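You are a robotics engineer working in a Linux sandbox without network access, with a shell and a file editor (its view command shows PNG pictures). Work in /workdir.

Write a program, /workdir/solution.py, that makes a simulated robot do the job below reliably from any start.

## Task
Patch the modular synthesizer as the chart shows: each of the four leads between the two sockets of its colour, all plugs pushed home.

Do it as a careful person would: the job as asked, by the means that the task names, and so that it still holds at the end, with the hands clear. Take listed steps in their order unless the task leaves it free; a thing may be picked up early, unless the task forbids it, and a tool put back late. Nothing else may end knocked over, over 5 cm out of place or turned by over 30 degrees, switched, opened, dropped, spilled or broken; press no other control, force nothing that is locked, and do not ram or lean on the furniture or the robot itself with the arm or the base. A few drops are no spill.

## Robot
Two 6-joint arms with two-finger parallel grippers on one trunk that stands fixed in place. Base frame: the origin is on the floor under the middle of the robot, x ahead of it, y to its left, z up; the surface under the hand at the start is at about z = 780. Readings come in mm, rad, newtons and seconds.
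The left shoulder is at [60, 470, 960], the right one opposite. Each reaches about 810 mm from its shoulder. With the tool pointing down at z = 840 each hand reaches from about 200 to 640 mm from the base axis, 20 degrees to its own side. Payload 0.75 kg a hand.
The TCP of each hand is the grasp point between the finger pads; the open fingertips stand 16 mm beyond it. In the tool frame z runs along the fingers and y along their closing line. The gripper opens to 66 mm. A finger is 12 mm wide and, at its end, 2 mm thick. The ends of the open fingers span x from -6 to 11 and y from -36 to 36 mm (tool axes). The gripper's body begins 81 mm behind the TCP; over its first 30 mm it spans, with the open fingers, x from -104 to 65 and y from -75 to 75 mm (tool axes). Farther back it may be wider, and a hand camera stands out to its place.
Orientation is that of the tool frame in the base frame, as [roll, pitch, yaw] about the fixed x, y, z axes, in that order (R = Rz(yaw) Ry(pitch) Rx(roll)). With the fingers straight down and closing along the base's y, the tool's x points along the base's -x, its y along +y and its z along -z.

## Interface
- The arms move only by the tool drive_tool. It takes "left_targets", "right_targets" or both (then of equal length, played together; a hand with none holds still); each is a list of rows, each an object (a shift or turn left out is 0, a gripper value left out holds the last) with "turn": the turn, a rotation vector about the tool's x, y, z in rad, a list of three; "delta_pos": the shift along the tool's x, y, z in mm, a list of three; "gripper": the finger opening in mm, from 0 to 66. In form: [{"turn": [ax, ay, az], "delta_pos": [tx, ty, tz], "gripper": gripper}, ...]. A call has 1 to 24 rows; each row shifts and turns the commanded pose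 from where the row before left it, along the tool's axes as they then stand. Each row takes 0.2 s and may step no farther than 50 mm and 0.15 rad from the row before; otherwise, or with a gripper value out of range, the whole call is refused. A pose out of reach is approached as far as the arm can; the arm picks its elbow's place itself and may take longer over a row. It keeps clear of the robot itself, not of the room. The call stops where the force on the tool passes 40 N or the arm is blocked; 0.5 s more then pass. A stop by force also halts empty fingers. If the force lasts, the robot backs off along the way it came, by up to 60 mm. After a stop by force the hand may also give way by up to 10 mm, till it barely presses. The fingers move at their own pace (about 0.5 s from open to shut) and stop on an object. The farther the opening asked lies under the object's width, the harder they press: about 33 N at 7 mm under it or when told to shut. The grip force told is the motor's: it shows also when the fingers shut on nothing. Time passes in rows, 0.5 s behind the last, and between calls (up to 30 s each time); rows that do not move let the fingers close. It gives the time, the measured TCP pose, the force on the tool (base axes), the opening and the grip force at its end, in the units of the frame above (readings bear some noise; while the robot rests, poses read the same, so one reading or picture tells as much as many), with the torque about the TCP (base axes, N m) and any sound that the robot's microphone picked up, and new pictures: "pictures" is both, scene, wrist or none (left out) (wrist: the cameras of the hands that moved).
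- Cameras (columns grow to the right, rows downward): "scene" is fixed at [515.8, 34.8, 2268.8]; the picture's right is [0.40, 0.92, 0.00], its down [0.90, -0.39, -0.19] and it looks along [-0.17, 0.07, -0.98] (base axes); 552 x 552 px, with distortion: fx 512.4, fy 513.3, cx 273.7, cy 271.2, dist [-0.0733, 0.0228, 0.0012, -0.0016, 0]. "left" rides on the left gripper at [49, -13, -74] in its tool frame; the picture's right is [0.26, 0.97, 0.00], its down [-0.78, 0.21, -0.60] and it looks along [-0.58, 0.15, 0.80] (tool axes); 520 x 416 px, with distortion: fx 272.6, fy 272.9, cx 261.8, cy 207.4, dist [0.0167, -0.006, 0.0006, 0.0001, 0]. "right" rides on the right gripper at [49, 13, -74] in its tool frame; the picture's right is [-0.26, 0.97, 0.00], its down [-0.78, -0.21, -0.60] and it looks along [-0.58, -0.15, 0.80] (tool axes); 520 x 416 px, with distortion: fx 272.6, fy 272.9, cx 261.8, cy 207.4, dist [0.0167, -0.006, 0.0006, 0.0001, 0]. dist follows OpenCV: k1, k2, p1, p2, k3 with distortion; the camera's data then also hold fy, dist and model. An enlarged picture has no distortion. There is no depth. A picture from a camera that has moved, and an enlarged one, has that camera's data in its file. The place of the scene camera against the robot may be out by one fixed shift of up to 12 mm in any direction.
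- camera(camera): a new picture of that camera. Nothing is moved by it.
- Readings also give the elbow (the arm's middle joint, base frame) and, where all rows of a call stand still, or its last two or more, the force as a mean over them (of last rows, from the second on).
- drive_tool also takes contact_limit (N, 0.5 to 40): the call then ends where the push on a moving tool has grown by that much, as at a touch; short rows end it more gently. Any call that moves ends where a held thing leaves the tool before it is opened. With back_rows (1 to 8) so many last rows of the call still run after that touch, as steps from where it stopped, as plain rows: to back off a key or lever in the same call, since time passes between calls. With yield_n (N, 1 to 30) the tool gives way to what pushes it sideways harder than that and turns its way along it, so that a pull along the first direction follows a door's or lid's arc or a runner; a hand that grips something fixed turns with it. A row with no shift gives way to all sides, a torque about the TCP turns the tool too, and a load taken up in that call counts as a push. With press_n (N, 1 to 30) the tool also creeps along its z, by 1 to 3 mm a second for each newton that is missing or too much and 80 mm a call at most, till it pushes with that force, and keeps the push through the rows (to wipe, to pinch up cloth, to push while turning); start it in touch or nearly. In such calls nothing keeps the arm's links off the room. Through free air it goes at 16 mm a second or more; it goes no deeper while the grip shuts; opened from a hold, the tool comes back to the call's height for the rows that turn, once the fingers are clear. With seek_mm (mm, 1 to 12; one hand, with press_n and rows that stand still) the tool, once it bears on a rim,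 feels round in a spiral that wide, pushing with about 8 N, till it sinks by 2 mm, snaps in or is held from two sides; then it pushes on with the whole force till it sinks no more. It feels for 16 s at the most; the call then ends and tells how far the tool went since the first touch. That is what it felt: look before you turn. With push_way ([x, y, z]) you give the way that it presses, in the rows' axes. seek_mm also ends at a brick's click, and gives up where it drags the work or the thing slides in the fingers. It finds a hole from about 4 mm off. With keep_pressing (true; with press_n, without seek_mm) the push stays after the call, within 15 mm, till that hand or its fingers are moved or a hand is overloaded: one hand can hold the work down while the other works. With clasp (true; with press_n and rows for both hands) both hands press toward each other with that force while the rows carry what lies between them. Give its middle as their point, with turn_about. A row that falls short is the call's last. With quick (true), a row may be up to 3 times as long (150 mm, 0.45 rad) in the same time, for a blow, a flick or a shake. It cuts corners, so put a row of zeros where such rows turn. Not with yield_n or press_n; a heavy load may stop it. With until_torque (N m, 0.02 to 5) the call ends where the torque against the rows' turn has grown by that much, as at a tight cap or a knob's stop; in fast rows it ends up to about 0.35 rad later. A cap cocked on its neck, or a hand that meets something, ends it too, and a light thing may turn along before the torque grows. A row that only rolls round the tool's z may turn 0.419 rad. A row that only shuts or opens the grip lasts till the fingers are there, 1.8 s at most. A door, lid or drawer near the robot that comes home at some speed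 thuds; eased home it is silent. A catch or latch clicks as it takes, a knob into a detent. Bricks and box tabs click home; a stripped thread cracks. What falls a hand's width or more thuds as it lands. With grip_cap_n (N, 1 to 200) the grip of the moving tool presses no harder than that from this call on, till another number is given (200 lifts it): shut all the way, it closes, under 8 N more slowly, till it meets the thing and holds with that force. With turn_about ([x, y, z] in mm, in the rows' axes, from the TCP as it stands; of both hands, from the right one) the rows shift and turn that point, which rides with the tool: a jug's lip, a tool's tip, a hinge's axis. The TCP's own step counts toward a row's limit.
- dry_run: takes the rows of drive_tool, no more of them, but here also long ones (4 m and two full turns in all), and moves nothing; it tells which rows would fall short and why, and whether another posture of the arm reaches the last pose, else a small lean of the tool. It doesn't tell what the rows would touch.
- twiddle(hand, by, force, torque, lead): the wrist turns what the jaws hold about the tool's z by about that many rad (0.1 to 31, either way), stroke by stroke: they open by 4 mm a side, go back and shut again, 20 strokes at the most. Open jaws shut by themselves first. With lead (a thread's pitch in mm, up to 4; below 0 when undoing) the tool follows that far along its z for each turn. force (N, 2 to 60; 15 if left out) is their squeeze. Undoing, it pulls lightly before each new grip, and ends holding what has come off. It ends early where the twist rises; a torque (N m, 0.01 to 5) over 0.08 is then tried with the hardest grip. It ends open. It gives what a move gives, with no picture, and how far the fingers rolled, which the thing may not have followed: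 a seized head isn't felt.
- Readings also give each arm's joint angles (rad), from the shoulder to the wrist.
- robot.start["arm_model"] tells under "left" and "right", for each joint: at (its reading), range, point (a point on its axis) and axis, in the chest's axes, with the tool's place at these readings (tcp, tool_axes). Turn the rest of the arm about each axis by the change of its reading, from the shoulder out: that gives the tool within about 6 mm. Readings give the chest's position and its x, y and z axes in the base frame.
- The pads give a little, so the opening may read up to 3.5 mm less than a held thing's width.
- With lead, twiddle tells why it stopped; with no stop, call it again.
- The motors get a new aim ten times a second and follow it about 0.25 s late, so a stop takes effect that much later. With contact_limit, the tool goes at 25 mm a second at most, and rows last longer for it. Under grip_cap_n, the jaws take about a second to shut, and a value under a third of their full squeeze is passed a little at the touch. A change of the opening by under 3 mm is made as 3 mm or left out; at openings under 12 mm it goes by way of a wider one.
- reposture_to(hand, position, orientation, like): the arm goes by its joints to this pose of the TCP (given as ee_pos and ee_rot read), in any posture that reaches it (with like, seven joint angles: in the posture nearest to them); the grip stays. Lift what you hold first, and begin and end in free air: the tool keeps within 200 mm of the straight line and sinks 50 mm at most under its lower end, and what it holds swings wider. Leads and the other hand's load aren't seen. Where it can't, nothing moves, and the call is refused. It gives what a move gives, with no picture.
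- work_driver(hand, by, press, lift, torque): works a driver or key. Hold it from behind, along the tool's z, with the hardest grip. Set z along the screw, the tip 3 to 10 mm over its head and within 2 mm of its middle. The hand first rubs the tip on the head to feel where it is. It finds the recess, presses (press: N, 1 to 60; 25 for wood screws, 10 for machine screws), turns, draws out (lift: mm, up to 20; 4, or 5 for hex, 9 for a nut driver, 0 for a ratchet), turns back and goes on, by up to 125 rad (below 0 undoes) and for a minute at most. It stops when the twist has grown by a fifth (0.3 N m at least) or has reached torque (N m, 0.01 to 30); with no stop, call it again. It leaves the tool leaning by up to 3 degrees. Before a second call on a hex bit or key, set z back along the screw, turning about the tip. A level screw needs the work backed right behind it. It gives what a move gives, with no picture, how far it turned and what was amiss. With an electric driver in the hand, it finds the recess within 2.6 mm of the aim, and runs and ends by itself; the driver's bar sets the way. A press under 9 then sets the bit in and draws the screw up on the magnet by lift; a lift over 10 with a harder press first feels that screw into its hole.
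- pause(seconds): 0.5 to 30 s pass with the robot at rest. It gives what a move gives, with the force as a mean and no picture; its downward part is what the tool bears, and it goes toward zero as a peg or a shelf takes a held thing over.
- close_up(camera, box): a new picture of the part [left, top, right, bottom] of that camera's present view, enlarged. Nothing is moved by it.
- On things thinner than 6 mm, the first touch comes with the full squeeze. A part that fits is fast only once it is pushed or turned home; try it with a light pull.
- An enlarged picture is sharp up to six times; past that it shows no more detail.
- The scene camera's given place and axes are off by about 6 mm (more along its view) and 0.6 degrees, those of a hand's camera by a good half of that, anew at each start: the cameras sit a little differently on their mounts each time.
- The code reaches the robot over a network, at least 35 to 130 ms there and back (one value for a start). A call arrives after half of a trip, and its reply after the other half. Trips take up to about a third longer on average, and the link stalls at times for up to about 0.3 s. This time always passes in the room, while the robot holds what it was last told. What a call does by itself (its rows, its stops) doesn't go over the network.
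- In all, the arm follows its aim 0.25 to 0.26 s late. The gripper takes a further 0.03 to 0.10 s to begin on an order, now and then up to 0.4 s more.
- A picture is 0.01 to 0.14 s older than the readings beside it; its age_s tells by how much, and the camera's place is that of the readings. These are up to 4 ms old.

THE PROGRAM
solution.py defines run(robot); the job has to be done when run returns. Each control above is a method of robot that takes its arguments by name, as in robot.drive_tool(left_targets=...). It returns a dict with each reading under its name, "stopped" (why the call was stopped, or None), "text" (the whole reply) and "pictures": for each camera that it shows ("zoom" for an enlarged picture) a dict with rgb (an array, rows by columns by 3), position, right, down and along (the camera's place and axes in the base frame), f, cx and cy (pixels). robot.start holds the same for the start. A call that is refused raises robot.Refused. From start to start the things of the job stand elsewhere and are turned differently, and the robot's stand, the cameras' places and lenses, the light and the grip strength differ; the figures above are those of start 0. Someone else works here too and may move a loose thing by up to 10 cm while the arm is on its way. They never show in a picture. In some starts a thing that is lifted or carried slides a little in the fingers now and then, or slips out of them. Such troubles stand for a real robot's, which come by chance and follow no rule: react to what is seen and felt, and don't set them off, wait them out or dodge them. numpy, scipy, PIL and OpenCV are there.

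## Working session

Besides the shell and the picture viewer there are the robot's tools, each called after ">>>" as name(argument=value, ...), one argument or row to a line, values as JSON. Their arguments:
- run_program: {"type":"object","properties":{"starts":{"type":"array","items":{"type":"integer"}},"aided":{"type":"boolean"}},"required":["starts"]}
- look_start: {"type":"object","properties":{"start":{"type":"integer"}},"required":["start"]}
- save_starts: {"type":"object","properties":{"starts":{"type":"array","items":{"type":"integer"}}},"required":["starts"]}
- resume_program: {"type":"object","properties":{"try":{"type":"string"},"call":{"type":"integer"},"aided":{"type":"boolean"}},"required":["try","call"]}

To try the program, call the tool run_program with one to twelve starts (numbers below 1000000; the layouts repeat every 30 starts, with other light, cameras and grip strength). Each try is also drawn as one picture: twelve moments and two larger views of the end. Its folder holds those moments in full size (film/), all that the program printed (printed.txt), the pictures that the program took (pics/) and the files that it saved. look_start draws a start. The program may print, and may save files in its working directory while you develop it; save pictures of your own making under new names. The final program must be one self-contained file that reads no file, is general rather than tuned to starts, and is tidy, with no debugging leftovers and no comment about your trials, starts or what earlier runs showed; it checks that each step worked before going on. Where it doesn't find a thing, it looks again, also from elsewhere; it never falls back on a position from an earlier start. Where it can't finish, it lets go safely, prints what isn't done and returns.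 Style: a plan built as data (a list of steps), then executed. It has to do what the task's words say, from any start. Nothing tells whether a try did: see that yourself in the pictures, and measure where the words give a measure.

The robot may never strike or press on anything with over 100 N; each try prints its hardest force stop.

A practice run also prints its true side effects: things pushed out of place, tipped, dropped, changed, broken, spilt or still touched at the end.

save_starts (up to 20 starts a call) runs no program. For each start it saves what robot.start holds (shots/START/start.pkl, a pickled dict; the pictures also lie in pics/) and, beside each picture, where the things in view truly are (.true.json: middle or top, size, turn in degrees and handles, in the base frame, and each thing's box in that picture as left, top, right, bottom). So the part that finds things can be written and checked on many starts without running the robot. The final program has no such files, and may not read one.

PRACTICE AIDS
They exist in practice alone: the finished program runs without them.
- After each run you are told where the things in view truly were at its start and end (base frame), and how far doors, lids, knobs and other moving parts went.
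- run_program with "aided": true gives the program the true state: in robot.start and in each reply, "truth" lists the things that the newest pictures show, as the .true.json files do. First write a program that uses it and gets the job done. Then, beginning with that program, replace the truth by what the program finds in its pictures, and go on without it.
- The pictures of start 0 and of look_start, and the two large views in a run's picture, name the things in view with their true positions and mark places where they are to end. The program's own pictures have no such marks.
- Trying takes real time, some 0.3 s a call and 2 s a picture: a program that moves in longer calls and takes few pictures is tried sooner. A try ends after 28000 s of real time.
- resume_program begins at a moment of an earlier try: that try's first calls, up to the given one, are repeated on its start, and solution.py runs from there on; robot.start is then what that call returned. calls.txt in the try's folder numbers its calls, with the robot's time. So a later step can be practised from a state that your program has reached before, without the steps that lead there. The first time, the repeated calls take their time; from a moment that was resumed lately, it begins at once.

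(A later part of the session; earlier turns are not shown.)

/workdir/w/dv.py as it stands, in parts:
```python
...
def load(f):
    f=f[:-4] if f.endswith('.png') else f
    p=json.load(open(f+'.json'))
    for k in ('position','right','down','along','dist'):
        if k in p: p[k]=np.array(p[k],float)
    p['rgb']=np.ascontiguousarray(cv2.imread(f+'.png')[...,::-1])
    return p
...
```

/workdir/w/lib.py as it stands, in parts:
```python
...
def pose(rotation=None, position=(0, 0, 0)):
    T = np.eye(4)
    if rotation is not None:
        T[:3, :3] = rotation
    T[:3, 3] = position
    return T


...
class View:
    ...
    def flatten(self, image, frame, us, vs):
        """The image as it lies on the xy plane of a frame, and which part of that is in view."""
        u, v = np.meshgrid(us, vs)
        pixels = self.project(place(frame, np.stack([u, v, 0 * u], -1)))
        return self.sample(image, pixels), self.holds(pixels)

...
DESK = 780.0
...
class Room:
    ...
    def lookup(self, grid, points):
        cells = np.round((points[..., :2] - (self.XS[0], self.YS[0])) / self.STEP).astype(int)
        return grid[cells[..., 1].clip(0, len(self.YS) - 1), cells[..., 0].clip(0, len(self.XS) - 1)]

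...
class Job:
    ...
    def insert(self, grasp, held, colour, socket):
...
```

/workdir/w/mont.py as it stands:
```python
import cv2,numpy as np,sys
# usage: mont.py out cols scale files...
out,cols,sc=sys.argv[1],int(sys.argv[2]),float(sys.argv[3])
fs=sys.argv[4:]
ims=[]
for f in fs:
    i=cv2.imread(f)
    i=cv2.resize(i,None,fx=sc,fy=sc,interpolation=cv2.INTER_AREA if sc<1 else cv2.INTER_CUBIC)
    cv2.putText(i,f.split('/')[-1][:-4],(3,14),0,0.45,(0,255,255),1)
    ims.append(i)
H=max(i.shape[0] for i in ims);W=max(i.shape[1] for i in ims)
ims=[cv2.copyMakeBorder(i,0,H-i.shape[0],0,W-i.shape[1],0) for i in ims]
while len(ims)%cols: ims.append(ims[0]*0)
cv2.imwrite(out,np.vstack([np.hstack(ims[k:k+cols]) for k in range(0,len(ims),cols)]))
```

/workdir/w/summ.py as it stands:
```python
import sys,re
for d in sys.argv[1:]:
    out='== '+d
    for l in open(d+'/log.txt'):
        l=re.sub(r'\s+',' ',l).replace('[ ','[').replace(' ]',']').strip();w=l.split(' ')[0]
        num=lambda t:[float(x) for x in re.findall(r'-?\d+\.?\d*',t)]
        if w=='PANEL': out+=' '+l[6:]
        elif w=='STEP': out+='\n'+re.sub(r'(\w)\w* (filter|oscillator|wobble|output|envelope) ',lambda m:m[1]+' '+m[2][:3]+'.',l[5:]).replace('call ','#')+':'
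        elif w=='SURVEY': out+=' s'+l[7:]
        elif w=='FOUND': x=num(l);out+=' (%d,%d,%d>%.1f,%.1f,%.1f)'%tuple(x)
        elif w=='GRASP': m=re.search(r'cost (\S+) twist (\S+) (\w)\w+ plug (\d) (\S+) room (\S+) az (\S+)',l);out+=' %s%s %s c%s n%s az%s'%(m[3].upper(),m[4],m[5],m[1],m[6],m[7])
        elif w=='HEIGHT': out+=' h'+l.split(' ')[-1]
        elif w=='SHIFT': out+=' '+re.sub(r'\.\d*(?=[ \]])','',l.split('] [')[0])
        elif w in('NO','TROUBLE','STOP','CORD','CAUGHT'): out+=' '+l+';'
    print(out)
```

```bash
cd /workdir; cat w/dev3.py w/hooks.py w/s.sh w/res.py w/full.py w/mk.sh; ls runs/038_start12 | head -50; sh w/s.sh runs/038_start12 | cut -c1-330 | head -90
```

```text
import pickle,sys
np.set_printoptions(precision=2,suppress=True,linewidth=200)
LOG=open('log.txt','w')
def log(*a): print(*a,file=LOG,flush=True)
rad=np.radians
DOWN=axes([0,0,-1],[-1,0,0])
Hand.__getstate__=Camera.__getstate__=lambda s:{k:v for k,v in s.__dict__.items() if k!='robot'}
def calib(s,P,vs,reach=20):
    g=vs[0].pose;n=P.locate(vs,reach);d=gap(g,vs[0].pose)
    log(' calib',s.side,n,d[:3],np.degrees(d[3:]))
    if n: s.learn(vs[0].pose)
    return n
def lean(az,tilt,sign):
    z=heading(az)*np.sin(tilt)-UP*np.cos(tilt)
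    return axes(z,sign*(heading(az)*np.cos(tilt)+UP*np.sin(tilt)))
def at(R,p,point=(0,0,12)): return pose(R,np.array(p,float)-R@np.array(point,float))
def draw(view,plug,size=240,mm=80):
    off=getattr(view,'offset',0)
    pts,out,pl,w=outline(plug.middle+off,plug.way,view.pose[:3,3],1.25)
    c=view.project(plug.middle+off);sc=view.focal[0]/place(inverse(view.pose),plug.middle)[2];k=size/(mm*sc)
    M=np.array([[k,0,size/2-k*c[0]],[0,k,size/2-k*c[1]]]);im=cv2.warpAffine(view.rgb[...,::-1],M,(size,size),flags=cv2.INTER_CUBIC)
    f=lambda p:tuple(int(round(x)) for x in (view.project(p)-c)*k+size/2)
    hid=hidden(view,pts+.5*out)
    for p,o,ww,h in zip(pts,out,w,hid):
        if ww>0: cv2.line(im,f(p),f(p+o*.7),(255,0,255) if h else (255,255,0),1)
    cv2.circle(im,f(plug.at(0)+off),2,(255,255,255),1)
    return im
def sheet(name,ims,cols):
    ims=list(ims)
    while len(ims)%cols: ims.append(ims[0]*0)
    cv2.imwrite(name,np.vstack([np.hstack(ims[k:k+cols]) for k in range(0,len(ims),cols)]))
def draw_cord(view,pts,size=400):
    px=view.project(pts);c=(px.min(0)+px.max(0))/2;k=size/max(np.ptp(px,axis=0).max()*1.35,120)
    im=cv2.warpAffine(view.rgb[...,::-1],np.array([[k,0,size/2-k*c[0]],[0,k,size/2-k*c[1]]]),(size,size),flags=cv2.INTER_CUBIC)
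    for p in (px-c)*k+size/2: cv2.circle(im,(int(p[0]),int(p[1])),1,(255,255,255),-1)
    return im

import os,time,traceback
STATE={'n':0,'job':None,'calls':0}
def wrap(cls,name,after=None,before=None):
    f=getattr(cls,name)
    def g(*a,**k):
        if before: before(*a,**k)
        r=f(*a,**k)
        if after: after(r,*a,**k)
        return r
    setattr(cls,name,g)
def uv(job,p): return place(inverse(job.panel.pose),p.middle).round(1),job.panel.pose[:3,:3].T@p.way
def hooks(job):
    STATE['job']=job;os.makedirs('fits',exist_ok=True)
    robot=job.hands[0].robot
    def fit(r,self,views,colour,*a,**k):
        p,ag=r;STATE['n']+=1;n=STATE['n'];who=sys._getframe(2).f_code.co_name
        log('  fit',n,who,colour,*uv(job,p),'moved',p.middle-self.middle,'%.1f deg'%np.degrees(angle_between(p.way,self.way)),np.array(ag))
        sheet('fits/%03d.png'%n,[draw(v,p,240) for v in views],len(views))
        if min(ag)<.6 and who not in('sightlines','height_in'): pickle.dump((self,views,colour,a,k),open('fits/%03d.pkl'%n,'wb'))
    wrap(Plug,'fit',fit)
    def loc0(self,views,*a,**k): STATE['g']=views[0].pose
    def loc(r,self,views,*a,**k): d=gap(STATE['g'],views[0].pose);log('  locate' if r>=15 else '  NOLOC',r,d[:3],np.degrees(d[3:]))
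    wrap(Panel,'locate',loc,loc0)
    wrap(Panel,'search',lambda r,self,*a:log('  locate panel %.2f'%r[0],r[1][:3,3]))
    wrap(Chart,'search',lambda r,self,*a,**k:log('  locate chart %.2f'%r,self.pose[:3,3]))
    def edge(r,self,T,point,push=0,gain=.8):
        log('   edge F%d'%push,'miss',place(self.tool,point)-place(T,point),'z %.1f'%place(self.tool,point)[2],'rot',gap(T,self.tool)[3:]*1e3,'F',self.force,'SNAP' if 'snap' in r else '',[l for l in r.split('\n') if 'heard' in l and 'snap' not in l] or '')
    wrap(Hand,'edge',edge)
    wrap(Hand,'feel',lambda r,self:log('  feel',r*1e3,'sag',self.sag*1e3))
    def snap(name):
        pickle.dump(job,open(name,'wb'))
    def grasp0(self,plugs,socket,*a,**k): STATE['t']=time.process_time();[log(' FOUND',*uv(job,p.plug)) for p in plugs]
    def grasp(g,self,plugs,socket,*a,**k):
        if not g: log(' NO GRASP');return
        T=g.hand.chain.forward(g.end)[0];Tp=g.hand.chain.forward(g.pick)[0]
        log(' GRASP %.1fs cost %.1f twist %.0f'%(time.process_time()-STATE['t'],g.cost,np.degrees(self.twist(g))),g.hand.side,'plug',[p is g.handle for p in plugs].index(True),'BA'[int(g.held.way[0]>0)]+'%.0f'%np.degrees(np.arccos(g.held.way[2])),'room %.1f'%self.snag(Tp,g.handle),'az %.0f'%np.degrees(bearing(T[:3,2])),'q',g.pick,g.end,'post %.2f %d'%(abs(g.posts[0].way@T[:3,1]),g.posts[0].distance))
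    wrap(Planner,'grasp',grasp,grasp0)
    wrap(Job,'take',lambda r,self,g,*a:log('  took',r.middle,r.way,'planned',g.held.middle,'open',g.hand.opening))
    wrap(Job,'measure',lambda r,self,*a,**k:log('  held',r[0].middle,r[0].way,'%.2f'%r[1]))
    wrap(Job,'height_in',lambda r,self,*a,**k:log(' HEIGHT',a[2],'%.1f'%r))
    def step(self,*a): log('STEP',*a,'call',STATE['calls']);pickle.dump(job,open('job%04d.pkl'%STATE['calls'],'wb'))
    wrap(Job,'plug_in',before=step);wrap(Job,'reseat',before=lambda s,*a:log('STEP reseat',*a));wrap(Job,'inspect',before=lambda s:log('STEP inspect call',STATE['calls']))
    def cords(r,self,*a): log(' CORD',(len(r[0])-1)*CORD_STEP,place(inverse(job.panel.pose),r[0][-1]).round())
    wrap(Job,'trace_cords',cords)
    wrap(Room,'caught',lambda r,self,c:log('  caught' if r is None else ' CAUGHT',r,len(c),self.lookup(self.from_gear,c).min().round(),self.lookup(self.from_gear,c)[-1].round()))
    def tr2(r,views,colour,*a):
        STATE['n']+=1;sheet('fits/%03d.png'%STATE['n'],[draw_cord(v,r,300) for v in views],len(views));log('  trace',STATE['n'],colour,len(r));os.environ.get('DUMP') and pickle.dump((job,views,colour,a[0]),open('fits/%03d.tr'%STATE['n'],'wb'))
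    wrap(sys.modules[__name__],'trace',tr2)
    def shift(g,self,handles,*a):
        if not g: log(' SHIFT NONE') if handles else 0;return
        log(' SHIFT c%d b%d'%(g.cost,g.handle.behind),g.hand.side[0].upper(),'BA'[int(g.held.way[0]>0)]+'%.0f'%np.degrees(np.arccos(g.held.way[2])),'to',*uv(job,g.held.moved(g.hand.chain.forward(g.end)[0])))
    wrap(Planner,'shift',shift)
    def surv(r,self):
        STATE['s']=STATE.get('s',0)+1;v=self.scene.look(self.panel.pose[:3,3],680)
        im,_=v.flatten(v.rgb,shifted(self.panel.pose,-25*UP),np.arange(-330,330,1.),np.arange(170,-190,-1.));cv2.imwrite('s%02d.png'%STATE['s'],im[...,::-1]);log('SURVEY',STATE['s'])
    wrap(Job,'survey',surv)
    def tr(self,*a):
        Exception.__init__(self,*a);log(' TROUBLE',*a,[f.name for f in traceback.extract_stack()[-6:-1] if f.name!='g'][-2:])
    Trouble.__init__=tr
class Counting:
    def __init__(s,r): s.r=r;s.start=r.start;s.Refused=r.Refused
    def __getattr__(s,n):
        f=getattr(s.r,n)
        def g(**k):
            STATE['calls']+=1;r=f(**k)
            if r.get('stopped') or 'out of reach' in r['text']: log(' STOP call',STATE['calls'],r.get('stopped') or 'out of reach')
            return r
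        return g

Job.__getstate__=lambda s:{k:v for k,v in s.__dict__.items() if k!='refused'}
_run=run
def run(robot):
    wrap(Job,'__init__',lambda r,self,*a:hooks(self));wrap(Job,'find_leads',lambda r,self:log('PANEL',self.panel.pose[:3,3].round(),'%.0f'%(np.degrees(bearing(self.panel.pose[:3,1]))),*['%s%d'%(c[0],v) for c,v in self.rows.items()]))
    _run(Counting(robot))
python /workdir/w/summ.py "$@" | sed -E "s/TROUBLE //g; s/ \['[a-z_]+', '([a-z_]+)'\]/@\1/g; s/stopped in row [0-9]+ \([a-z ]+\): the held thing left the tool; the commanded pose is now the measured one/SLIP/g; s/STOP call [0-9]+ SLIP; //g; s/ r[0-9.]+ az/ az/g; s/NO GRASP;/NG/g; s/SHIFT/SH/g; s/the plug is not in the fingers/EMPTY/g; s/the [a-z]+ plug cannot be taken as it lies/CANT/g; s/ +/ /g"
import sys;sys.path.insert(0,'/workdir/w')
from lib import *
import glob
COL={'filter in':'red','oscillator out':'red','filter sweep':'green','wobble sine':'green','filter out':'yellow','output in':'yellow','envelope out':'blue','output level':'blue'}
def revive(robot,path,filled=None):
    robot=Counting(robot);job=pickle.load(open(sorted(glob.glob(path))[0],'rb'));job=job[0] if isinstance(job,tuple) else job
    job.refused=robot.Refused;job.scene.robot=robot;r=robot.pause(seconds=.5)
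    for h in job.hands: h.robot=h.camera.robot=robot;h.read(r);h.take_bearings()
    if filled is not None: job.room.filled={s:COL[s] for s in filled};job.heights={s:0 for s in filled}
    job.attempts=Counter();job.planner.laid=[];hooks(job);return job
import sys;sys.path.insert(0,'/workdir/w')
from lib import run
cd /workdir; cat src/[a-g]_*.py w/dev3.py w/hooks.py > w/lib.py
calls.txt
film
film.png
fits
job0042.pkl
job0057.pkl
job0087.pkl
job0102.pkl
job0117.pkl
job0153.pkl
job0183.pkl
job0198.pkl
job0228.pkl
job0284.pkl
job0342.pkl
job0406.pkl
job0527.pkl
job0582.pkl
job0599.pkl
job0614.pkl
job0657.pkl
job0838.pkl
job0883.pkl
job0927.pkl
job0963.pkl
job1007.pkl
job1037.pkl
job1067.pkl
job1097.pkl
job1112.pkl
job1142.pkl
job1178.pkl
job1193.pkl
job1208.pkl
job1224.pkl
job1283.pkl
job1344.pkl
job1421.pkl
job1457.pkl
job1501.pkl
job1545.pkl
job1581.pkl
job1596.pkl
job1626.pkl
job1641.pkl
job1656.pkl
job1686.pkl
job1701.pkl
job1716.pkl
job1731.pkl
== runs/038_start12 s1 [389. 13. 830.] -3 r-51 g88 y-5 b108
g fil.sweep #42: s2 (-222,68,-45>0.9,0.3,-0.0) (-235,110,-45>0.9,0.3,-0.0) NG SH NONE the green cord cannot be seen from enough sides@trace_cords;
g fil.sweep #57: s3 no green plug is to be seen@plug_in;
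g fil.sweep #87: s4 (-222,68,-45>0.9,0.3,-0.0) (-235,110,-45>0.9,0.3,-0.0) NG SH NONE the green cord cannot be seen from enough sides@trace_cords;
g fil.sweep #102: s5 (-222,68,-45>0.9,0.3,-0.0) (-235,110,-45>0.9,0.3,-0.0) NG SH NONE the green cord cannot be seen from enough sides@trace_cords;
g wob.sine #117: s6 no green plug is to be seen@plug_in;
g wob.sine #153: s7 no green plug is to be seen@plug_in;
g wob.sine #183: s8 (-222,68,-45>0.9,0.3,-0.0) (-235,110,-45>0.9,0.3,-0.0) NG SH NONE the green cord cannot be seen from enough sides@trace_cords;
g wob.sine #198: s9 no green plug is to be seen@plug_in;
r fil.in #228: s10 (-230,-29,-46>1.0,-0.2,0.0) (-241,-72,-46>1.0,-0.2,-0.0) L0 B38 c2.8 n0.0 az36 h0.4
r osc.out #284: s11 (-194,-48,-33>-0.5,-0.6,-0.6) L0 A52 c0.8 n0.0 az-96 h0.4
b env.out #342: s12 (217,129,-44>-0.9,0.3,-0.0) (204,87,-43>-0.9,0.3,-0.0) R0 A45 c4.0 n0.6 az-36 h0.3
b out.level #406: s13 NG CORD 345.0 [168. 69. -52.]; SH c3 b104 R B75 to [167 -18 24.4 s14 NG CORD 350.0 [167. -44. -50.]; SH c2 b44 R A90 to [228 -5 6.1 s15 (252,-8,-40>0.8,0.6,-0.3) R0 B60 c2.2 n0.0 az120 h0.5
y fil.out #527: s16 (277,-26,-44>-1.0,-0.3,-0.0) (265,15,-44>-1.0,-0.3,-0.0) R1 A52 c2.1 n0.0 az12 STOP call 580 stopped in row 10 (right hand): the arm was blocked; the commanded pose is now the measured one; stopped in row 10 (right hand): the arm was blocked; the commanded pose is now the measured one@send;
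y fil.out #582:
y out.in #582: s17 NG CORD 0.0 [-1. 47. 37.]; CANT@plug_in;
y out.in #599: s18 NG CORD 270.0 [209. 43. -52.]; SH NONE CANT@plug_in;
y out.in #614: s19 NG CORD 265.0 [207. 41. -50.]; SH NONE CANT@plug_in;
y out.in #657: s20 NG CORD 265.0 [206. 40. -51.]; SH NONE CANT@plug_in;
inspect #700: s21 h0.5 h0.4 hinf hinf h0.5 hinf hinf hinf hinf hinf hinf h1.1 hinf h0.9 hinf h1.0 hinf h0.9 hinf h8.0 hinf h1.0 hinf h0.9 hinf h1.0
reseat b out.level: s22 (132,-40,14>0.0,0.0,-1.0) L0 A30 c1.3 n0.0 az-108 h0.8 h0.8 hinf h0.9 h0.7
y out.in #838: s23 NG CORD 270.0 [207. 41. -52.]; SH NONE CANT@plug_in;
y out.in #883: s24 NG CORD 265.0 [206. 41. -51.]; SH NONE CANT@plug_in;
y out.in #927: s25 NG CORD 265.0 [206. 41. -51.]; SH NONE CANT@plug_in;
y out.in #963: s26 NG CORD 265.0 [206. 41. -51.]; SH NONE CANT@plug_in;
g wob.sine #1007: s27 no green plug is to be seen@plug_in;
g wob.sine #1037: s28 no green plug is to be seen@plug_in;
g wob.sine #1067: s29 no green plug is to be seen@plug_in;
g wob.sine #1097: s30 (-256,22,-44>0.7,0.7,-0.0) (-287,53,-44>0.7,0.7,-0.0) NG SH NONE the green cord cannot be seen from enough sides@trace_cords;
g fil.sweep #1112: s31 no green plug is to be seen@plug_in;
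g fil.sweep #1142: s32 no green plug is to be seen@plug_in;
g fil.sweep #1178: s33 (-255,22,-45>0.7,0.7,-0.0) (-287,53,-44>0.7,0.7,-0.0) NG SH NONE the green cord cannot be seen from enough sides@trace_cords;
g fil.sweep #1193: s34 (-256,22,-45>0.7,0.7,-0.0) (-287,53,-44>0.7,0.7,-0.0) NG SH NONE the green cord cannot be seen from enough sides@trace_cords;
b env.out #1208: s35 NG CORD 340.0 [371. 38. 3.]; SH NONE CANT@plug_in;
b env.out #1224: s36 NG CORD 340.0 [371. 39. 3.]; SH NONE CANT@plug_in;
b env.out #1283: s37 NG CORD 350.0 [372. 39. 1.]; SH NONE CANT@plug_in;
b env.out #1344: s38 NG CORD 340.0 [370. 39. 7.]; SH NONE CANT@plug_in;
inspect #1402: s39 h0.5 h0.4 h0.7 hinf h0.7
y out.in #1421: s40 NG CORD 265.0 [207. 41. -52.]; SH NONE CANT@plug_in;
y out.in #1457: s41 NG CORD 270.0 [209. 42. -52.]; SH NONE CANT@plug_in;
y out.in #1501: s42 NG CORD 265.0 [205. 40. -51.]; SH NONE CANT@plug_in;
y out.in #1545: s43 NG CORD 265.0 [206. 39. -52.]; SH NONE CANT@plug_in;
g wob.sine #1581: s44 (-255,22,-44>0.7,0.7,-0.0) (-287,53,-44>0.7,0.7,-0.0) NG SH NONE the green cord cannot be seen from enough sides@trace_cords;
g wob.sine #1596: s45 no green plug is to be seen@plug_in;
g wob.sine #1626: s46 (-256,22,-44>0.7,0.7,-0.0) (-287,53,-44>0.7,0.7,-0.0) NG SH NONE the green cord cannot be seen from enough sides@trace_cords;
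g wob.sine #1641: s47 (-255,22,-44>0.7,0.7,-0.0) (-287,53,-44>0.7,0.7,-0.0) NG SH NONE the green cord cannot be seen from enough sides@trace_cords;
g fil.sweep #1656: s48 no green plug is to be seen@plug_in;
g fil.sweep #1686: s49 (-255,22,-44>0.7,0.7,-0.0) (-287,53,-44>0.7,0.7,-0.0) NG SH NONE the green cord cannot be seen from enough sides@trace_cords;
g fil.sweep #1701: s50 (-256,22,-44>0.7,0.7,-0.0) (-287,53,-44>0.7,0.7,-0.0) NG SH NONE the green cord cannot be seen from enough sides@trace_cords;
g fil.sweep #1716: s51 (-255,22,-44>0.7,0.7,-0.0) (-287,53,-44>0.7,0.7,-0.0) NG SH NONE the green cord cannot be seen from enough sides@trace_cords;
b env.out #1731: s52 NG CORD 340.0 [371. 39. 4.]; SH NONE CANT@plug_in;
b env.out #1792: s53 NG CORD 345.0 [371. 39. 3.]; SH NONE CANT@plug_in;
b env.out #1865: s54 NG CORD 340.0 [370. 40. 4.]; SH NONE CANT@plug_in;
b env.out #1920: s55 NG CORD 340.0 [370. 38. 6.]; SH NONE CANT@plug_in;
inspect #1972: s56 h1.0 h0.5 h0.5 hinf h0.5 hinf h0.7
```

```bash
cd /workdir; python w/mont.py w/a.png 2 0.8 runs/038_start12/s01.png runs/038_start12/s15.png runs/038_start12/s16.png runs/038_start12/s17.png; grep -n "STEP" runs/038_start12/log.txt | head -16; awk '/STEP yellow filter out call 527/,/STEP yellow output in call 582/' runs/038_start12/log.txt | cut -c1-220 | tail -60; sed -n 560,590p runs/038_start12/calls.txt | cut -c1-200
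```

```text
27:STEP green filter sweep call 42
44:STEP green filter sweep call 57
65:STEP green filter sweep call 87
82:STEP green filter sweep call 102
99:STEP green wobble sine call 117
122:STEP green wobble sine call 153
143:STEP green wobble sine call 183
160:STEP green wobble sine call 198
181:STEP red filter in call 228
222:STEP red oscillator out call 284
261:STEP blue envelope out call 342
310:STEP blue output level call 406
373:STEP yellow filter out call 527
414:STEP yellow filter out call 582
415:STEP yellow output in call 582
427:STEP yellow output in call 599
STEP yellow filter out call 527
  locate 73 [ 0.02 -0.   -0.  ] [-0.   -0.    0.02]
  locate chart 0.81 [385.2  579.43 835.  ]
SURVEY 16
  fit 142 sightlines yellow [278.3 -27.  -47.2] [-0.95 -0.21  0.24] moved [ 0.01  0.88 -0.17] 2.6 deg [0.97]
  fit 143 sightlines yellow [265.8  15.  -48.6] [-0.71 -0.31 -0.63] moved [ 0.37 -0.19 -0.02] 2.3 deg [0.88]
  fit 144 find yellow [277.6 -26.8 -44.4] [-0.96 -0.27 -0.01] moved [0.03 1.32 1.07] 3.1 deg [0.94 1.   0.99]
  fit 145 find yellow [265.4  15.6 -44.3] [-0.96 -0.27 -0.  ] moved [ 0.42 -0.93 -0.39] 3.0 deg [0.96 1.   1.  ]
  trace 146 yellow 69
  trace 147 yellow 69
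  caught None 69 88.0 124.0
  caught None 69 84.0 84.0
 FOUND [277.6 -26.8 -44.4] [-0.96 -0.27 -0.01]
 FOUND [265.4  15.6 -44.3] [-0.96 -0.27 -0.  ]
 GRASP 3.9s cost 2.1 twist -50 right plug 1 A52 room 0.0 az 12 q [0.24 0.48 2.02 0.98 0.88 0.85] [ 1.25  0.59  1.58 -1.13  0.87  1.8 ] post 0.90 340
  fit 148 follow_plug yellow [264.7  15.4 -44.2] [-0.96 -0.28 -0.  ] moved [-0.12  0.73  0.11] 0.2 deg [0.97]
   edge F1 miss [-0.67 -0.   -0.29] z 783.3 rot [-6.3   4.38 -3.97] F [-2.6 -1.2  1.3]  
  fit 149 follow_plug yellow [264.9  15.4 -44.2] [-0.96 -0.27 -0.  ] moved [-0.06 -0.28 -0.03] 0.4 deg [0.97]
  took [ 1.6   0.   13.72] [0.79 0.   0.61] planned [ 1.76  0.   15.18] open 9.2
  feel [11.34 13.04  5.83  1.75  2.28  7.21] sag [ 7.82 -3.82 -7.13 -1.75  0.21 -0.2 ]
  locate 52 [0.4  0.01 0.22] [-0.03  0.11 -0.06]
  locate 40 [ 0.45 -0.15 -0.16] [0.04 0.1  0.  ]
  fit 150 measure yellow [ 11.  -29.   44.5] [ 0.01 -0.   -1.  ] moved [ 1.14 -0.32  0.44] 0.5 deg [0.82 0.53]
  held [ 0.61 -0.56 14.28] [ 0.79 -0.    0.61] 0.82
  locate 49 [ 0.06 -0.29  0.13] [-0.01  0.12 -0.04]
  locate 41 [ 0.14  0.01 -0.2 ] [0.05 0.01 0.03]
  fit 151 measure yellow [ 14.4 -25.4  37. ] [ 0. -0. -1.] moved [-0.32 -0.34 -0.02] 0.2 deg [0.83 0.73]
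  held [ 0.86 -0.27 13.98] [ 0.8  -0.    0.61] 0.83
   edge F0 miss [-1.71 -2.01 -2.35] z 835.2 rot [-11.87  -0.86  -2.66] F [-1.  -3.6  0.6]  
   edge F0 miss [ 0.59 -2.39 -0.14] z 832.5 rot [-10.28  -2.15  -3.88] F [-2.1 -2.3  0.4]  
   edge F0 miss [-0.01 -0.24  0.22] z 832.2 rot [-0.77  0.54 -1.15] F [ 0.4 -1.9  1. ]  
   edge F0 miss [0.38 0.82 2.21] z 831.9 rot [ 2.26 -1.59  2.1 ] F [-0.3 -0.9  1.4]  
   edge F0 miss [0.63 0.68 0.86] z 830.3 rot [ 3.43 -1.09  1.8 ] F [-1.1 -1.8  2.4]  
   edge F2 miss [ 0.19  0.45 -2.02] z 830.0 rot [ 3.61  0.97 -0.43] F [1.2 3.  0.1]  
   edge F2 miss [-0.89  0.04 -0.63] z 826.8 rot [-1.86  0.7  -3.47] F [-1.5 -2.4  6.1]  
   edge F5 miss [ 0.02 -0.01 -2.54] z 823.3 rot [-4.16 -2.57  2.29] F [0.4 0.7 6.4]  
   edge F7 miss [ 0.17  0.05 -0.02] z 822.3 rot [ 2.89 -2.48  0.17] F [-0.1  0.4  7.6]  
   edge F9 miss [ 0.1  -0.07 -0.61] z 820.7 rot [-0.65 -3.34 -0.55] F [-2.2 -3.1 13.8]  
   edge F11 miss [-0.36 -0.13 -3.19] z 816.5 rot [-5.46  0.7  -0.21] F [ 2.5  2.4 10.5] SNAP 
 STOP call 580 stopped in row 10 (right hand): the arm was blocked; the commanded pose is now the measured one
 TROUBLE stopped in row 10 (right hand): the arm was blocked; the commanded pose is now the measured one ['follow', 'send']
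STEP yellow filter out call 582
STEP yellow output in call 582
560 975.5 s close_up
561 976.1 s close_up
562 976.2 s close_up
563 977.5 s drive_tool
564 978.3 s drive_tool
565 979.1 s drive_tool
566 979.8 s drive_tool
567 980.6 s drive_tool
568 981.4 s drive_tool
569 982.1 s drive_tool
570 982.9 s drive_tool
571 983.7 s drive_tool
572 984.5 s drive_tool
573 985.2 s drive_tool
574 986.2 s drive_tool
575 987.2 s drive_tool
576 988.7 s drive_tool
577 990.3 s drive_tool
578 991.9 s drive_tool
579 996.5 s drive_tool
580 998.9 s drive_tool
581 999.7 s reposture_to
582 1003.7 s drive_tool
583 1004.1 s camera
584 1004.2 s close_up
585 1004.8 s close_up
586 1005.5 s close_up
587 1005.6 s close_up
588 1005.6 s close_up
589 1014.8 s close_up
590 1017.6 s drive_tool
```

View /workdir/w/a.png

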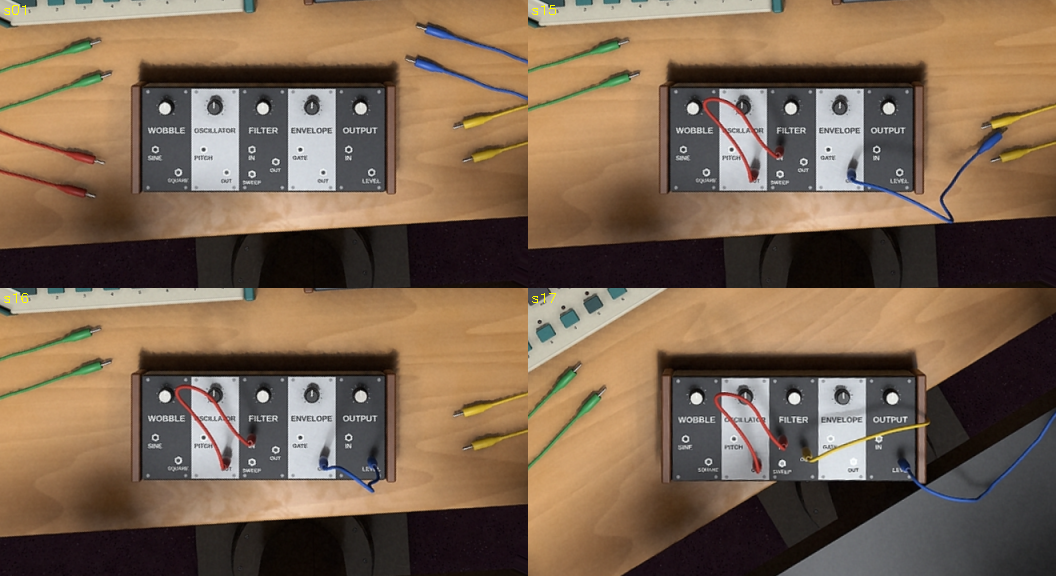

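```bash
cd /workdir; ls runs/038_start12/film; ls runs/038_start12/pics | sed -n '1,3p'; ls runs/038_start12/pics | awk -F_ '$1>=553 && $1<=592'
```

```text
00_0s.png
01_172s.png
02_679s.png
03_1151s.png
04_1652s.png
05_1956s.png
06_2327s.png
07_2865s.png
08_3061s.png
09_3175s.png
10_3508s.png
11_3772s.png
000_left.json
000_left.png
000_right.json
564_zoom.json
564_zoom.png
565_zoom.json
565_zoom.png
566_zoom.json
566_zoom.png
569_scene.json
569_scene.png
570_zoom.json
570_zoom.png
571_zoom.json
571_zoom.png
572_zoom.json
572_zoom.png
574_zoom.json
574_zoom.png
575_zoom.json
575_zoom.png
577_zoom.json
577_zoom.png
578_zoom.json
578_zoom.png
582_zoom.json
582_zoom.png
585_zoom.json
585_zoom.png
```

View /workdir/runs/038_start12/film.png

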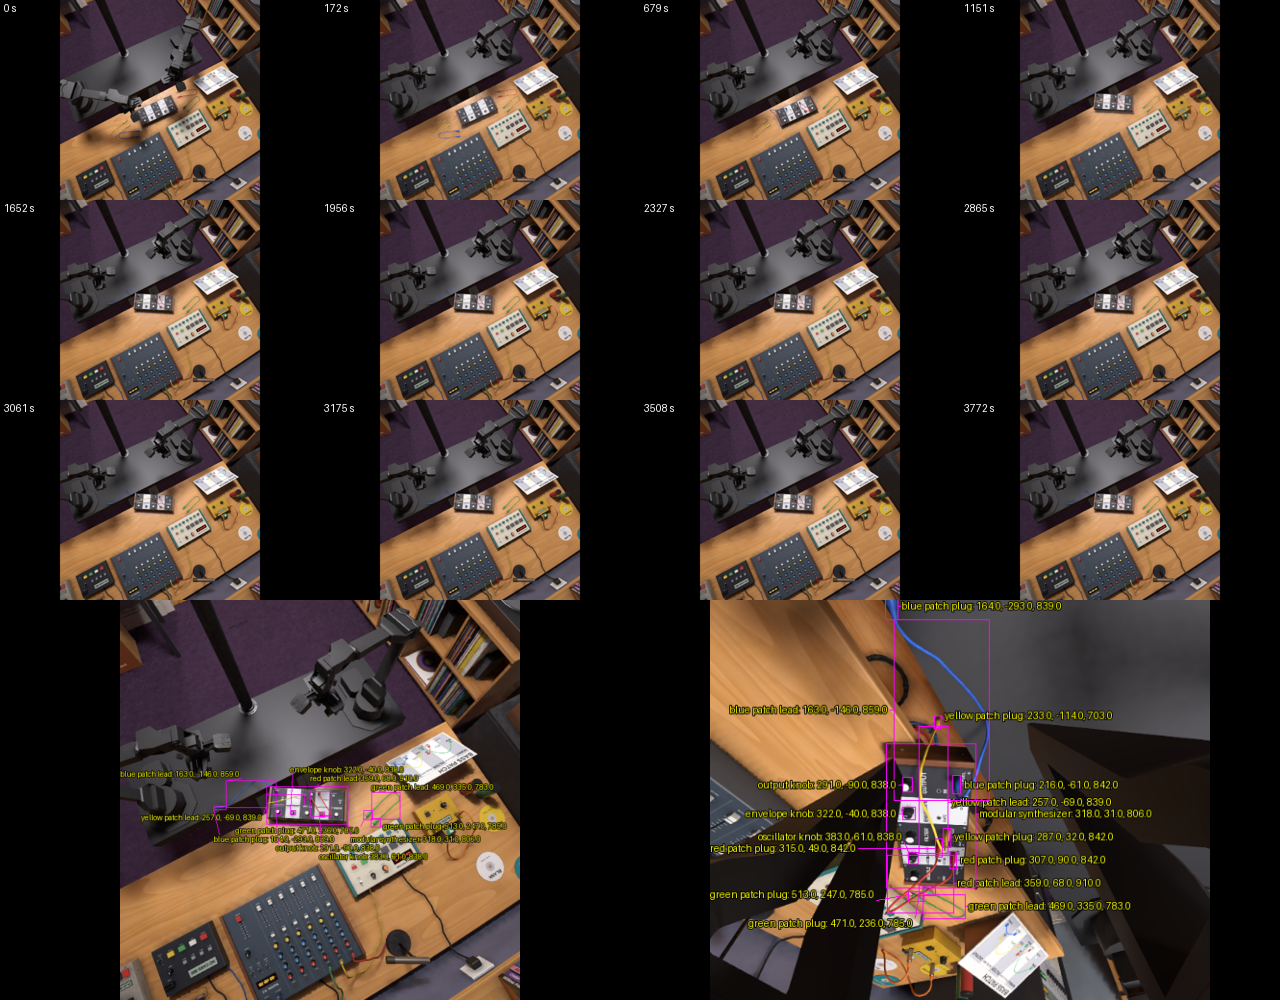

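```bash
cd /workdir; ls runs/038_start12/pics/*.png | sed 's/.*\///' | tr '\n' ' ' | cut -c1-600; echo; grep -n "close_up\|camera" runs/038_start12/calls.txt | awk -F: '$1<=562' | wc -l; ls runs/038_start12/pics/*.png | wc -l; grep -c "close_up\|camera" runs/038_start12/calls.txt; ls runs/038_start12/pics/*.png | sed 's/.*\///' | awk -F_ '$1>=520 && $1<=575' | tr '\n' ' '; sed -n 525,562p runs/038_start12/calls.txt | tr '\n' ';'
```

```text
000_left.png 000_right.png 000_scene.png 004_scene.png 005_zoom.png 006_zoom.png 007_zoom.png 008_scene.png 009_zoom.png 010_scene.png 012_left.png 016_left.png 020_left.png 024_left.png 028_right.png 032_right.png 037_right.png 041_right.png 045_scene.png 046_zoom.png 047_zoom.png 048_zoom.png 049_zoom.png 050_zoom.png 051_zoom.png 052_zoom.png 053_scene.png 054_zoom.png 055_zoom.png 056_zoom.png 059_zoom.png 060_zoom.png 062_zoom.png 063_zoom.png 066_zoom.png 068_zoom.png 071_scene.png 072_zoom.png 073_zoom.png 074_zoom.png 076_zoom.png 077_zoom.png 080_zoom.png 081_zoom.png 083_zoom.png 086

254
1082
1079
527_zoom.png 528_zoom.png 529_zoom.png 530_zoom.png 532_zoom.png 533_zoom.png 534_zoom.png 535_zoom.png 564_zoom.png 565_zoom.png 566_zoom.png 569_scene.png 570_zoom.png 571_zoom.png 572_zoom.png 574_zoom.png 575_zoom.png 525 917.2 s close_up;526 917.3 s close_up;527 917.3 s close_up;528 922.3 s drive_tool;529 922.4 s camera;530 922.4 s close_up;531 923.1 s close_up;532 923.2 s close_up;533 927.7 s drive_tool;534 927.8 s close_up;535 927.9 s close_up;536 933.3 s drive_tool;537 933.4 s close_up;538 933.4 s close_up;539 945.9 s drive_tool;540 949.9 s drive_tool;541 951.1 s drive_tool;542 951.1 s close_up;543 952.3 s drive_tool;544 953.1 s drive_tool;545 953.1 s close_up;546 954.9 s drive_tool;547 956.5 s drive_tool;548 962.0 s drive_tool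;549 964.4 s drive_tool;550 965.5 s drive_tool;551 966.9 s drive_tool;552 968.6 s drive_tool;553 972.6 s drive_tool;554 972.7 s close_up;555 972.8 s close_up;556 973.4 s close_up;557 973.5 s close_up;558 975.3 s drive_tool;559 975.4 s close_up;560 975.5 s close_up;561 976.1 s close_up;562 976.2 s close_up;
```

```bash
cd /workdir; p=runs/038_start12/pics; ls $p/*.png | sed 's/.*\///' | awk -F_ '$1>=536 && $1<=640' | tr '\n' ' '; python w/mont.py w/a.png 2 0.9 $p/532_zoom.png $p/534_zoom.png $p/527_zoom.png $p/529_zoom.png
```

```text
564_zoom.png 565_zoom.png 566_zoom.png 569_scene.png 570_zoom.png 571_zoom.png 572_zoom.png 574_zoom.png 575_zoom.png 577_zoom.png 578_zoom.png 582_zoom.png 585_zoom.png 595_zoom.png 596_zoom.png 597_zoom.png 598_zoom.png 600_zoom.png 601_zoom.png 602_zoom.png 603_zoom.png 624_scene.png 625_zoom.png 626_zoom.png 627_zoom.png 628_zoom.png 629_zoom.png 630_zoom.png 632_zoom.png 634_zoom.png 636_zoom.png 639_zoom.png 
```

View /workdir/w/a.png

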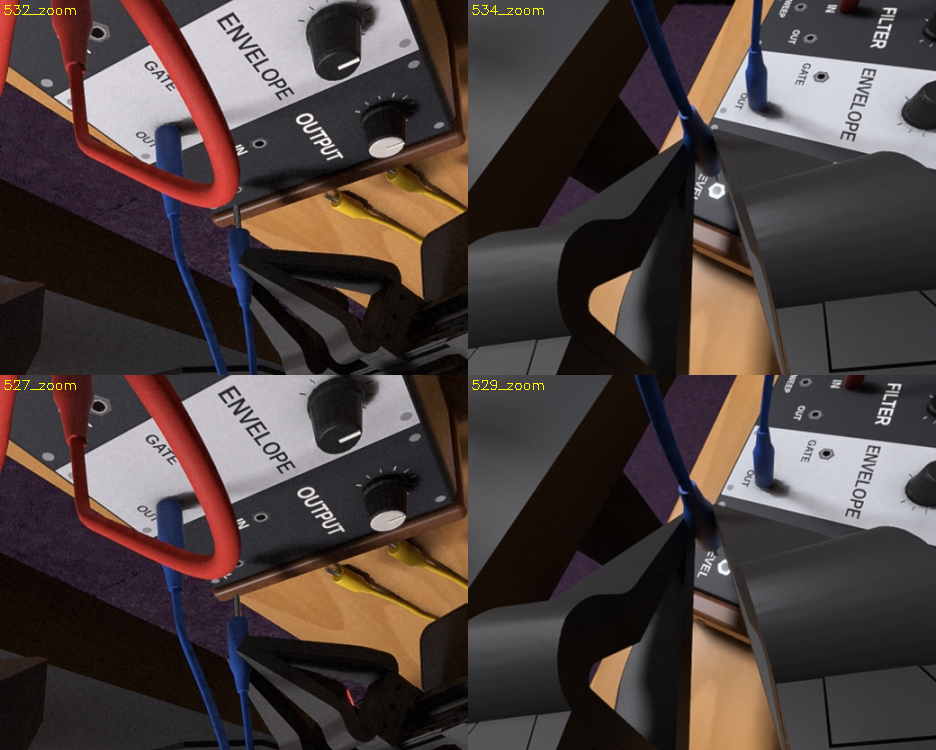

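```bash
cd /workdir; p=runs/038_start12/pics; python w/mont.py w/a.png 2 0.9 $p/600_zoom.png $p/602_zoom.png $p/595_zoom.png $p/565_zoom.png
```

```text
(no output)
```

View /workdir/w/a.png

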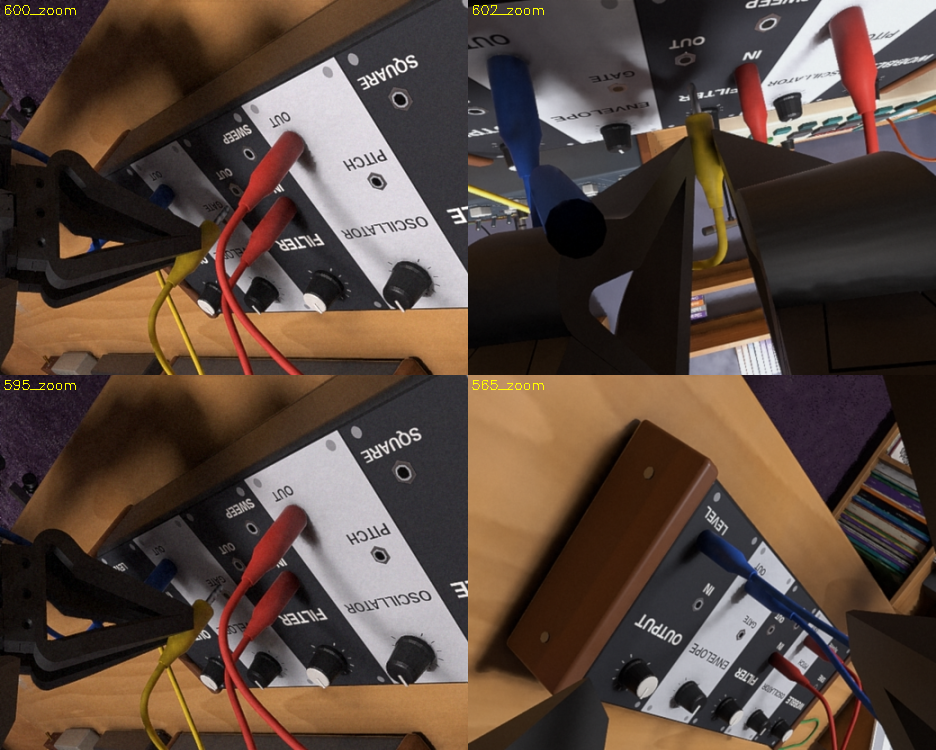

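```bash
cd /workdir; cat > w/gm.py <<'E'
import sys,glob,json;sys.path.insert(0,'/workdir/w')
from lib import *
ims=[]
for f in sys.argv[1:]:
    job=pickle.load(open(f,'rb'));r=job.room;d=os.path.dirname(f)
    p=sorted(glob.glob(d+'/pics/*_scene.png'))[4]
    v=copy.copy(job.scene.lens);v.rgb=cv2.imread(p)[...,::-1].copy();v.pose=job.scene.pose
    us,vs=np.arange(150,800,1.5),np.arange(-560,700,1.5)
    im,_=v.flatten(v.rgb,pose(position=(0,0,DESK)),us,vs)
    x,y=np.meshgrid(us,vs);g=(r.lookup(r.from_gear,np.stack([x,y],-1))<0).astype(np.uint8)
    im=im.copy();im[cv2.morphologyEx(g,cv2.MORPH_GRADIENT,np.ones((2,2),np.uint8))>0]=(255,0,255)
    ims.append(np.transpose(im,(1,0,2))[::-1,::-1,::-1])
cv2.imwrite('/workdir/w/a.png',np.vstack(ims))
E
cd /tmp; python /workdir/w/gm.py /workdir/runs/038_start12/job0057.pkl $(ls /workdir/runs/038_start18/job*.pkl | tail -1); cd /workdir; sh w/s.sh runs/038_start18 | cut -c1-260 | head -24; for k in 8 12 13 15 16 17 18 19; do echo $k $(stat -c %y runs/038_start$k/job00*.pkl | head -1 | cut -c12-19) $(stat -c %y runs/038_start$k/log.txt | cut -c12-19) $(tail -1 runs/038_start$k/calls.txt); done; nproc
```

```text
== runs/038_start18 s1 [417. -36. 830.] -6 r-48 g43 y35 b117
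r fil.in #42: s2 (-263,-66,-45>0.9,-0.3,0.0) (-248,-29,-44>0.9,-0.3,-0.0) L1 B52 c1.5 n0.0 az12 h-0.1
r osc.out #96: s3 (-213,-32,-34>-0.7,-0.4,-0.6) L0 A60 c1.6 n0.0 az-12 h1.1 h0.4
y fil.out #164: s4 (282,15,-43>-1.0,-0.2,-0.0) (272,57,-43>-1.0,-0.2,0.0) R1 A52 c1.2 n0.0 az-24 h0.2
y out.in #230: s5 (204,12,-31>0.7,-0.2,-0.7) R0 A45 c0.5 n0.0 az96 h-0.0
g fil.sweep #290: s6 CAUGHT 1 52 -4.0 60.0; (-260,64,-45>0.3,1.0,-0.0) (-195,33,-45>0.4,0.9,-0.0) L0 B60 c9.1 n0.0 az-36 SH NONE the green cord cannot be seen from enough sides@trace_cords;
g fil.sweep #306: s7 CAUGHT 1 51 -4.0 60.0; (-260,64,-45>0.3,1.0,-0.0) (-195,33,-45>0.4,0.9,-0.0) NG SH NONE the green cord cannot be seen from enough sides@trace_cords;
g fil.sweep #321: s8 (-260,64,-45>0.3,1.0,-0.0) (-195,33,-45>0.4,0.9,-0.0) NG SH NONE CORD 340.0 [-194. 46. -42.]; SH NONE CANT@plug_in;
g fil.sweep #338: s9 CAUGHT 1 51 -4.0 60.0; (-260,64,-44>0.3,1.0,-0.0) (-195,33,-45>0.4,0.9,0.0) NG SH NONE the green cord cannot be seen from enough sides@trace_cords;
g wob.sine #353: s10 CAUGHT 1 50 -4.0 62.0; (-260,64,-44>0.3,1.0,-0.0) (-195,33,-45>0.4,0.9,0.0) NG SH NONE the green cord cannot be seen from enough sides@trace_cords;
g wob.sine #368: s11 CAUGHT 1 50 -4.0 66.0; (-260,64,-45>0.3,1.0,-0.0) (-195,33,-45>0.4,0.9,-0.0) L0 B60 c8.7 n0.1 az-0 SH NONE the green cord cannot be seen from enough sides@trace_cords;
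g wob.sine #383: s12 CAUGHT 1 42 -8.0 54.0; (-260,64,-45>0.3,1.0,-0.0) (-195,33,-45>0.4,0.9,-0.0) L0 A60 c9.6 n1.6 az12 SH NONE the green cord cannot be seen from enough sides@trace_cords;
g wob.sine #398: s13 (-195,33,-45>0.4,0.9,-0.0) (-260,64,-44>0.3,1.0,-0.0) L1 B60 c7.0 n0.1 az12 SH NONE the green cord cannot be seen from enough sides@trace_cords;
b env.out #410: s14 (201,140,-43>-1.0,-0.2,-0.0) (209,96,-43>-1.0,-0.2,-0.0) R0 B60 c3.5 n0.0 az-36 h2.4 h4.1
b out.level #483: s15 (171,50,-40>0.1,0.9,-0.3) NG SH NONE CORD 350.0 [176. 61. -48.]; SH c3 b89 R B75 to [173 -60 4.8 s16 (197,16,-40>0.4,0.8,-0.3) R0 B60 c2.9 n0.0 az108 h0.3
inspect #596: s17 h-0.2 hinf h0.2 h0.5 hinf hinf hinf h0.5 h2.8 h0.3 h3.5 h4.6 h10.9 h2.1 h3.5 h4.1
reseat b env.out: s18 (73,-40,15>0.0,0.0,-1.0) L0 A52 c0.4 n0.0 az-12 hinf h4.2 h3.9 h2.4 h3.4
g fil.sweep #704: s19 CAUGHT 1 52 -4.0 62.0; (-260,64,-44>0.3,1.0,-0.0) (-195,33,-45>0.4,0.9,0.0) NG SH NONE the green cord cannot be seen from enough sides@trace_cords;
g fil.sweep #720: s20 CAUGHT 1 52 -4.0 60.0; (-260,64,-44>0.3,1.0,-0.0) (-195,33,-45>0.4,0.9,-0.0) NG SH NONE the green cord cannot be seen from enough sides@trace_cords;
g fil.sweep #735: s21 CAUGHT 1 52 -4.0 54.0; CAUGHT 1 43 -8.0 51.0; (-260,64,-44>0.3,1.0,-0.0) (-195,33,-45>0.4,0.9,0.0) L0 B60 c11.0 n0.0 az-36 SH NONE the green cord cannot be seen from enough sides@trace_cords;
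g fil.sweep #750: s22 CAUGHT 1 52 -4.0 62.0; (-260,64,-44>0.3,1.0,-0.0) (-195,33,-45>0.4,0.9,-0.0) NG SH NONE the green cord cannot be seen from enough sides@trace_cords;
g wob.sine #765: s23 CAUGHT 1 51 -4.0 60.0; (-260,64,-44>0.3,1.0,-0.0) (-195,33,-45>0.4,0.9,-0.0) NG SH NONE the green cord cannot be seen from enough sides@trace_cords;
g wob.sine #780: s24 CAUGHT 1 53 -4.0 60.0; (-260,64,-44>0.3,1.0,-0.0) (-195,33,-45>0.4,0.9,-0.0) L0 B60 c7.7 n0.0 az24 SH NONE the green cord cannot be seen from enough sides@trace_cords;
g wob.sine #795: s25 CAUGHT 1 51 -4.0 51.0; CAUGHT 1 45 -8.0 54.0; (-260,64,-45>0.3,1.0,-0.0) (-195,33,-45>0.4,0.9,-0.0) L0 B60 c9.1 n0.0 az-0 SH NONE the green cord cannot be seen from enough sides@trace_cords;
8 16:20:59 16:49:37 893 1548.7 s drive_tool
12 16:21:05 18:09:26 1998 3772.4 s drive_tool
13 16:22:34 17:15:24 1509 3144.8 s drive_tool
15 16:20:58 16:51:42 941 1671.3 s drive_tool
16 16:22:31 16:38:10 626 961.0 s drive_tool
17 16:22:32 16:53:21 926 1743.2 s drive_tool
18 16:22:34 16:58:53 1113 2041.1 s drive_tool
19 16:21:10 17:21:55 1934 2897.4 s drive_tool
2
```

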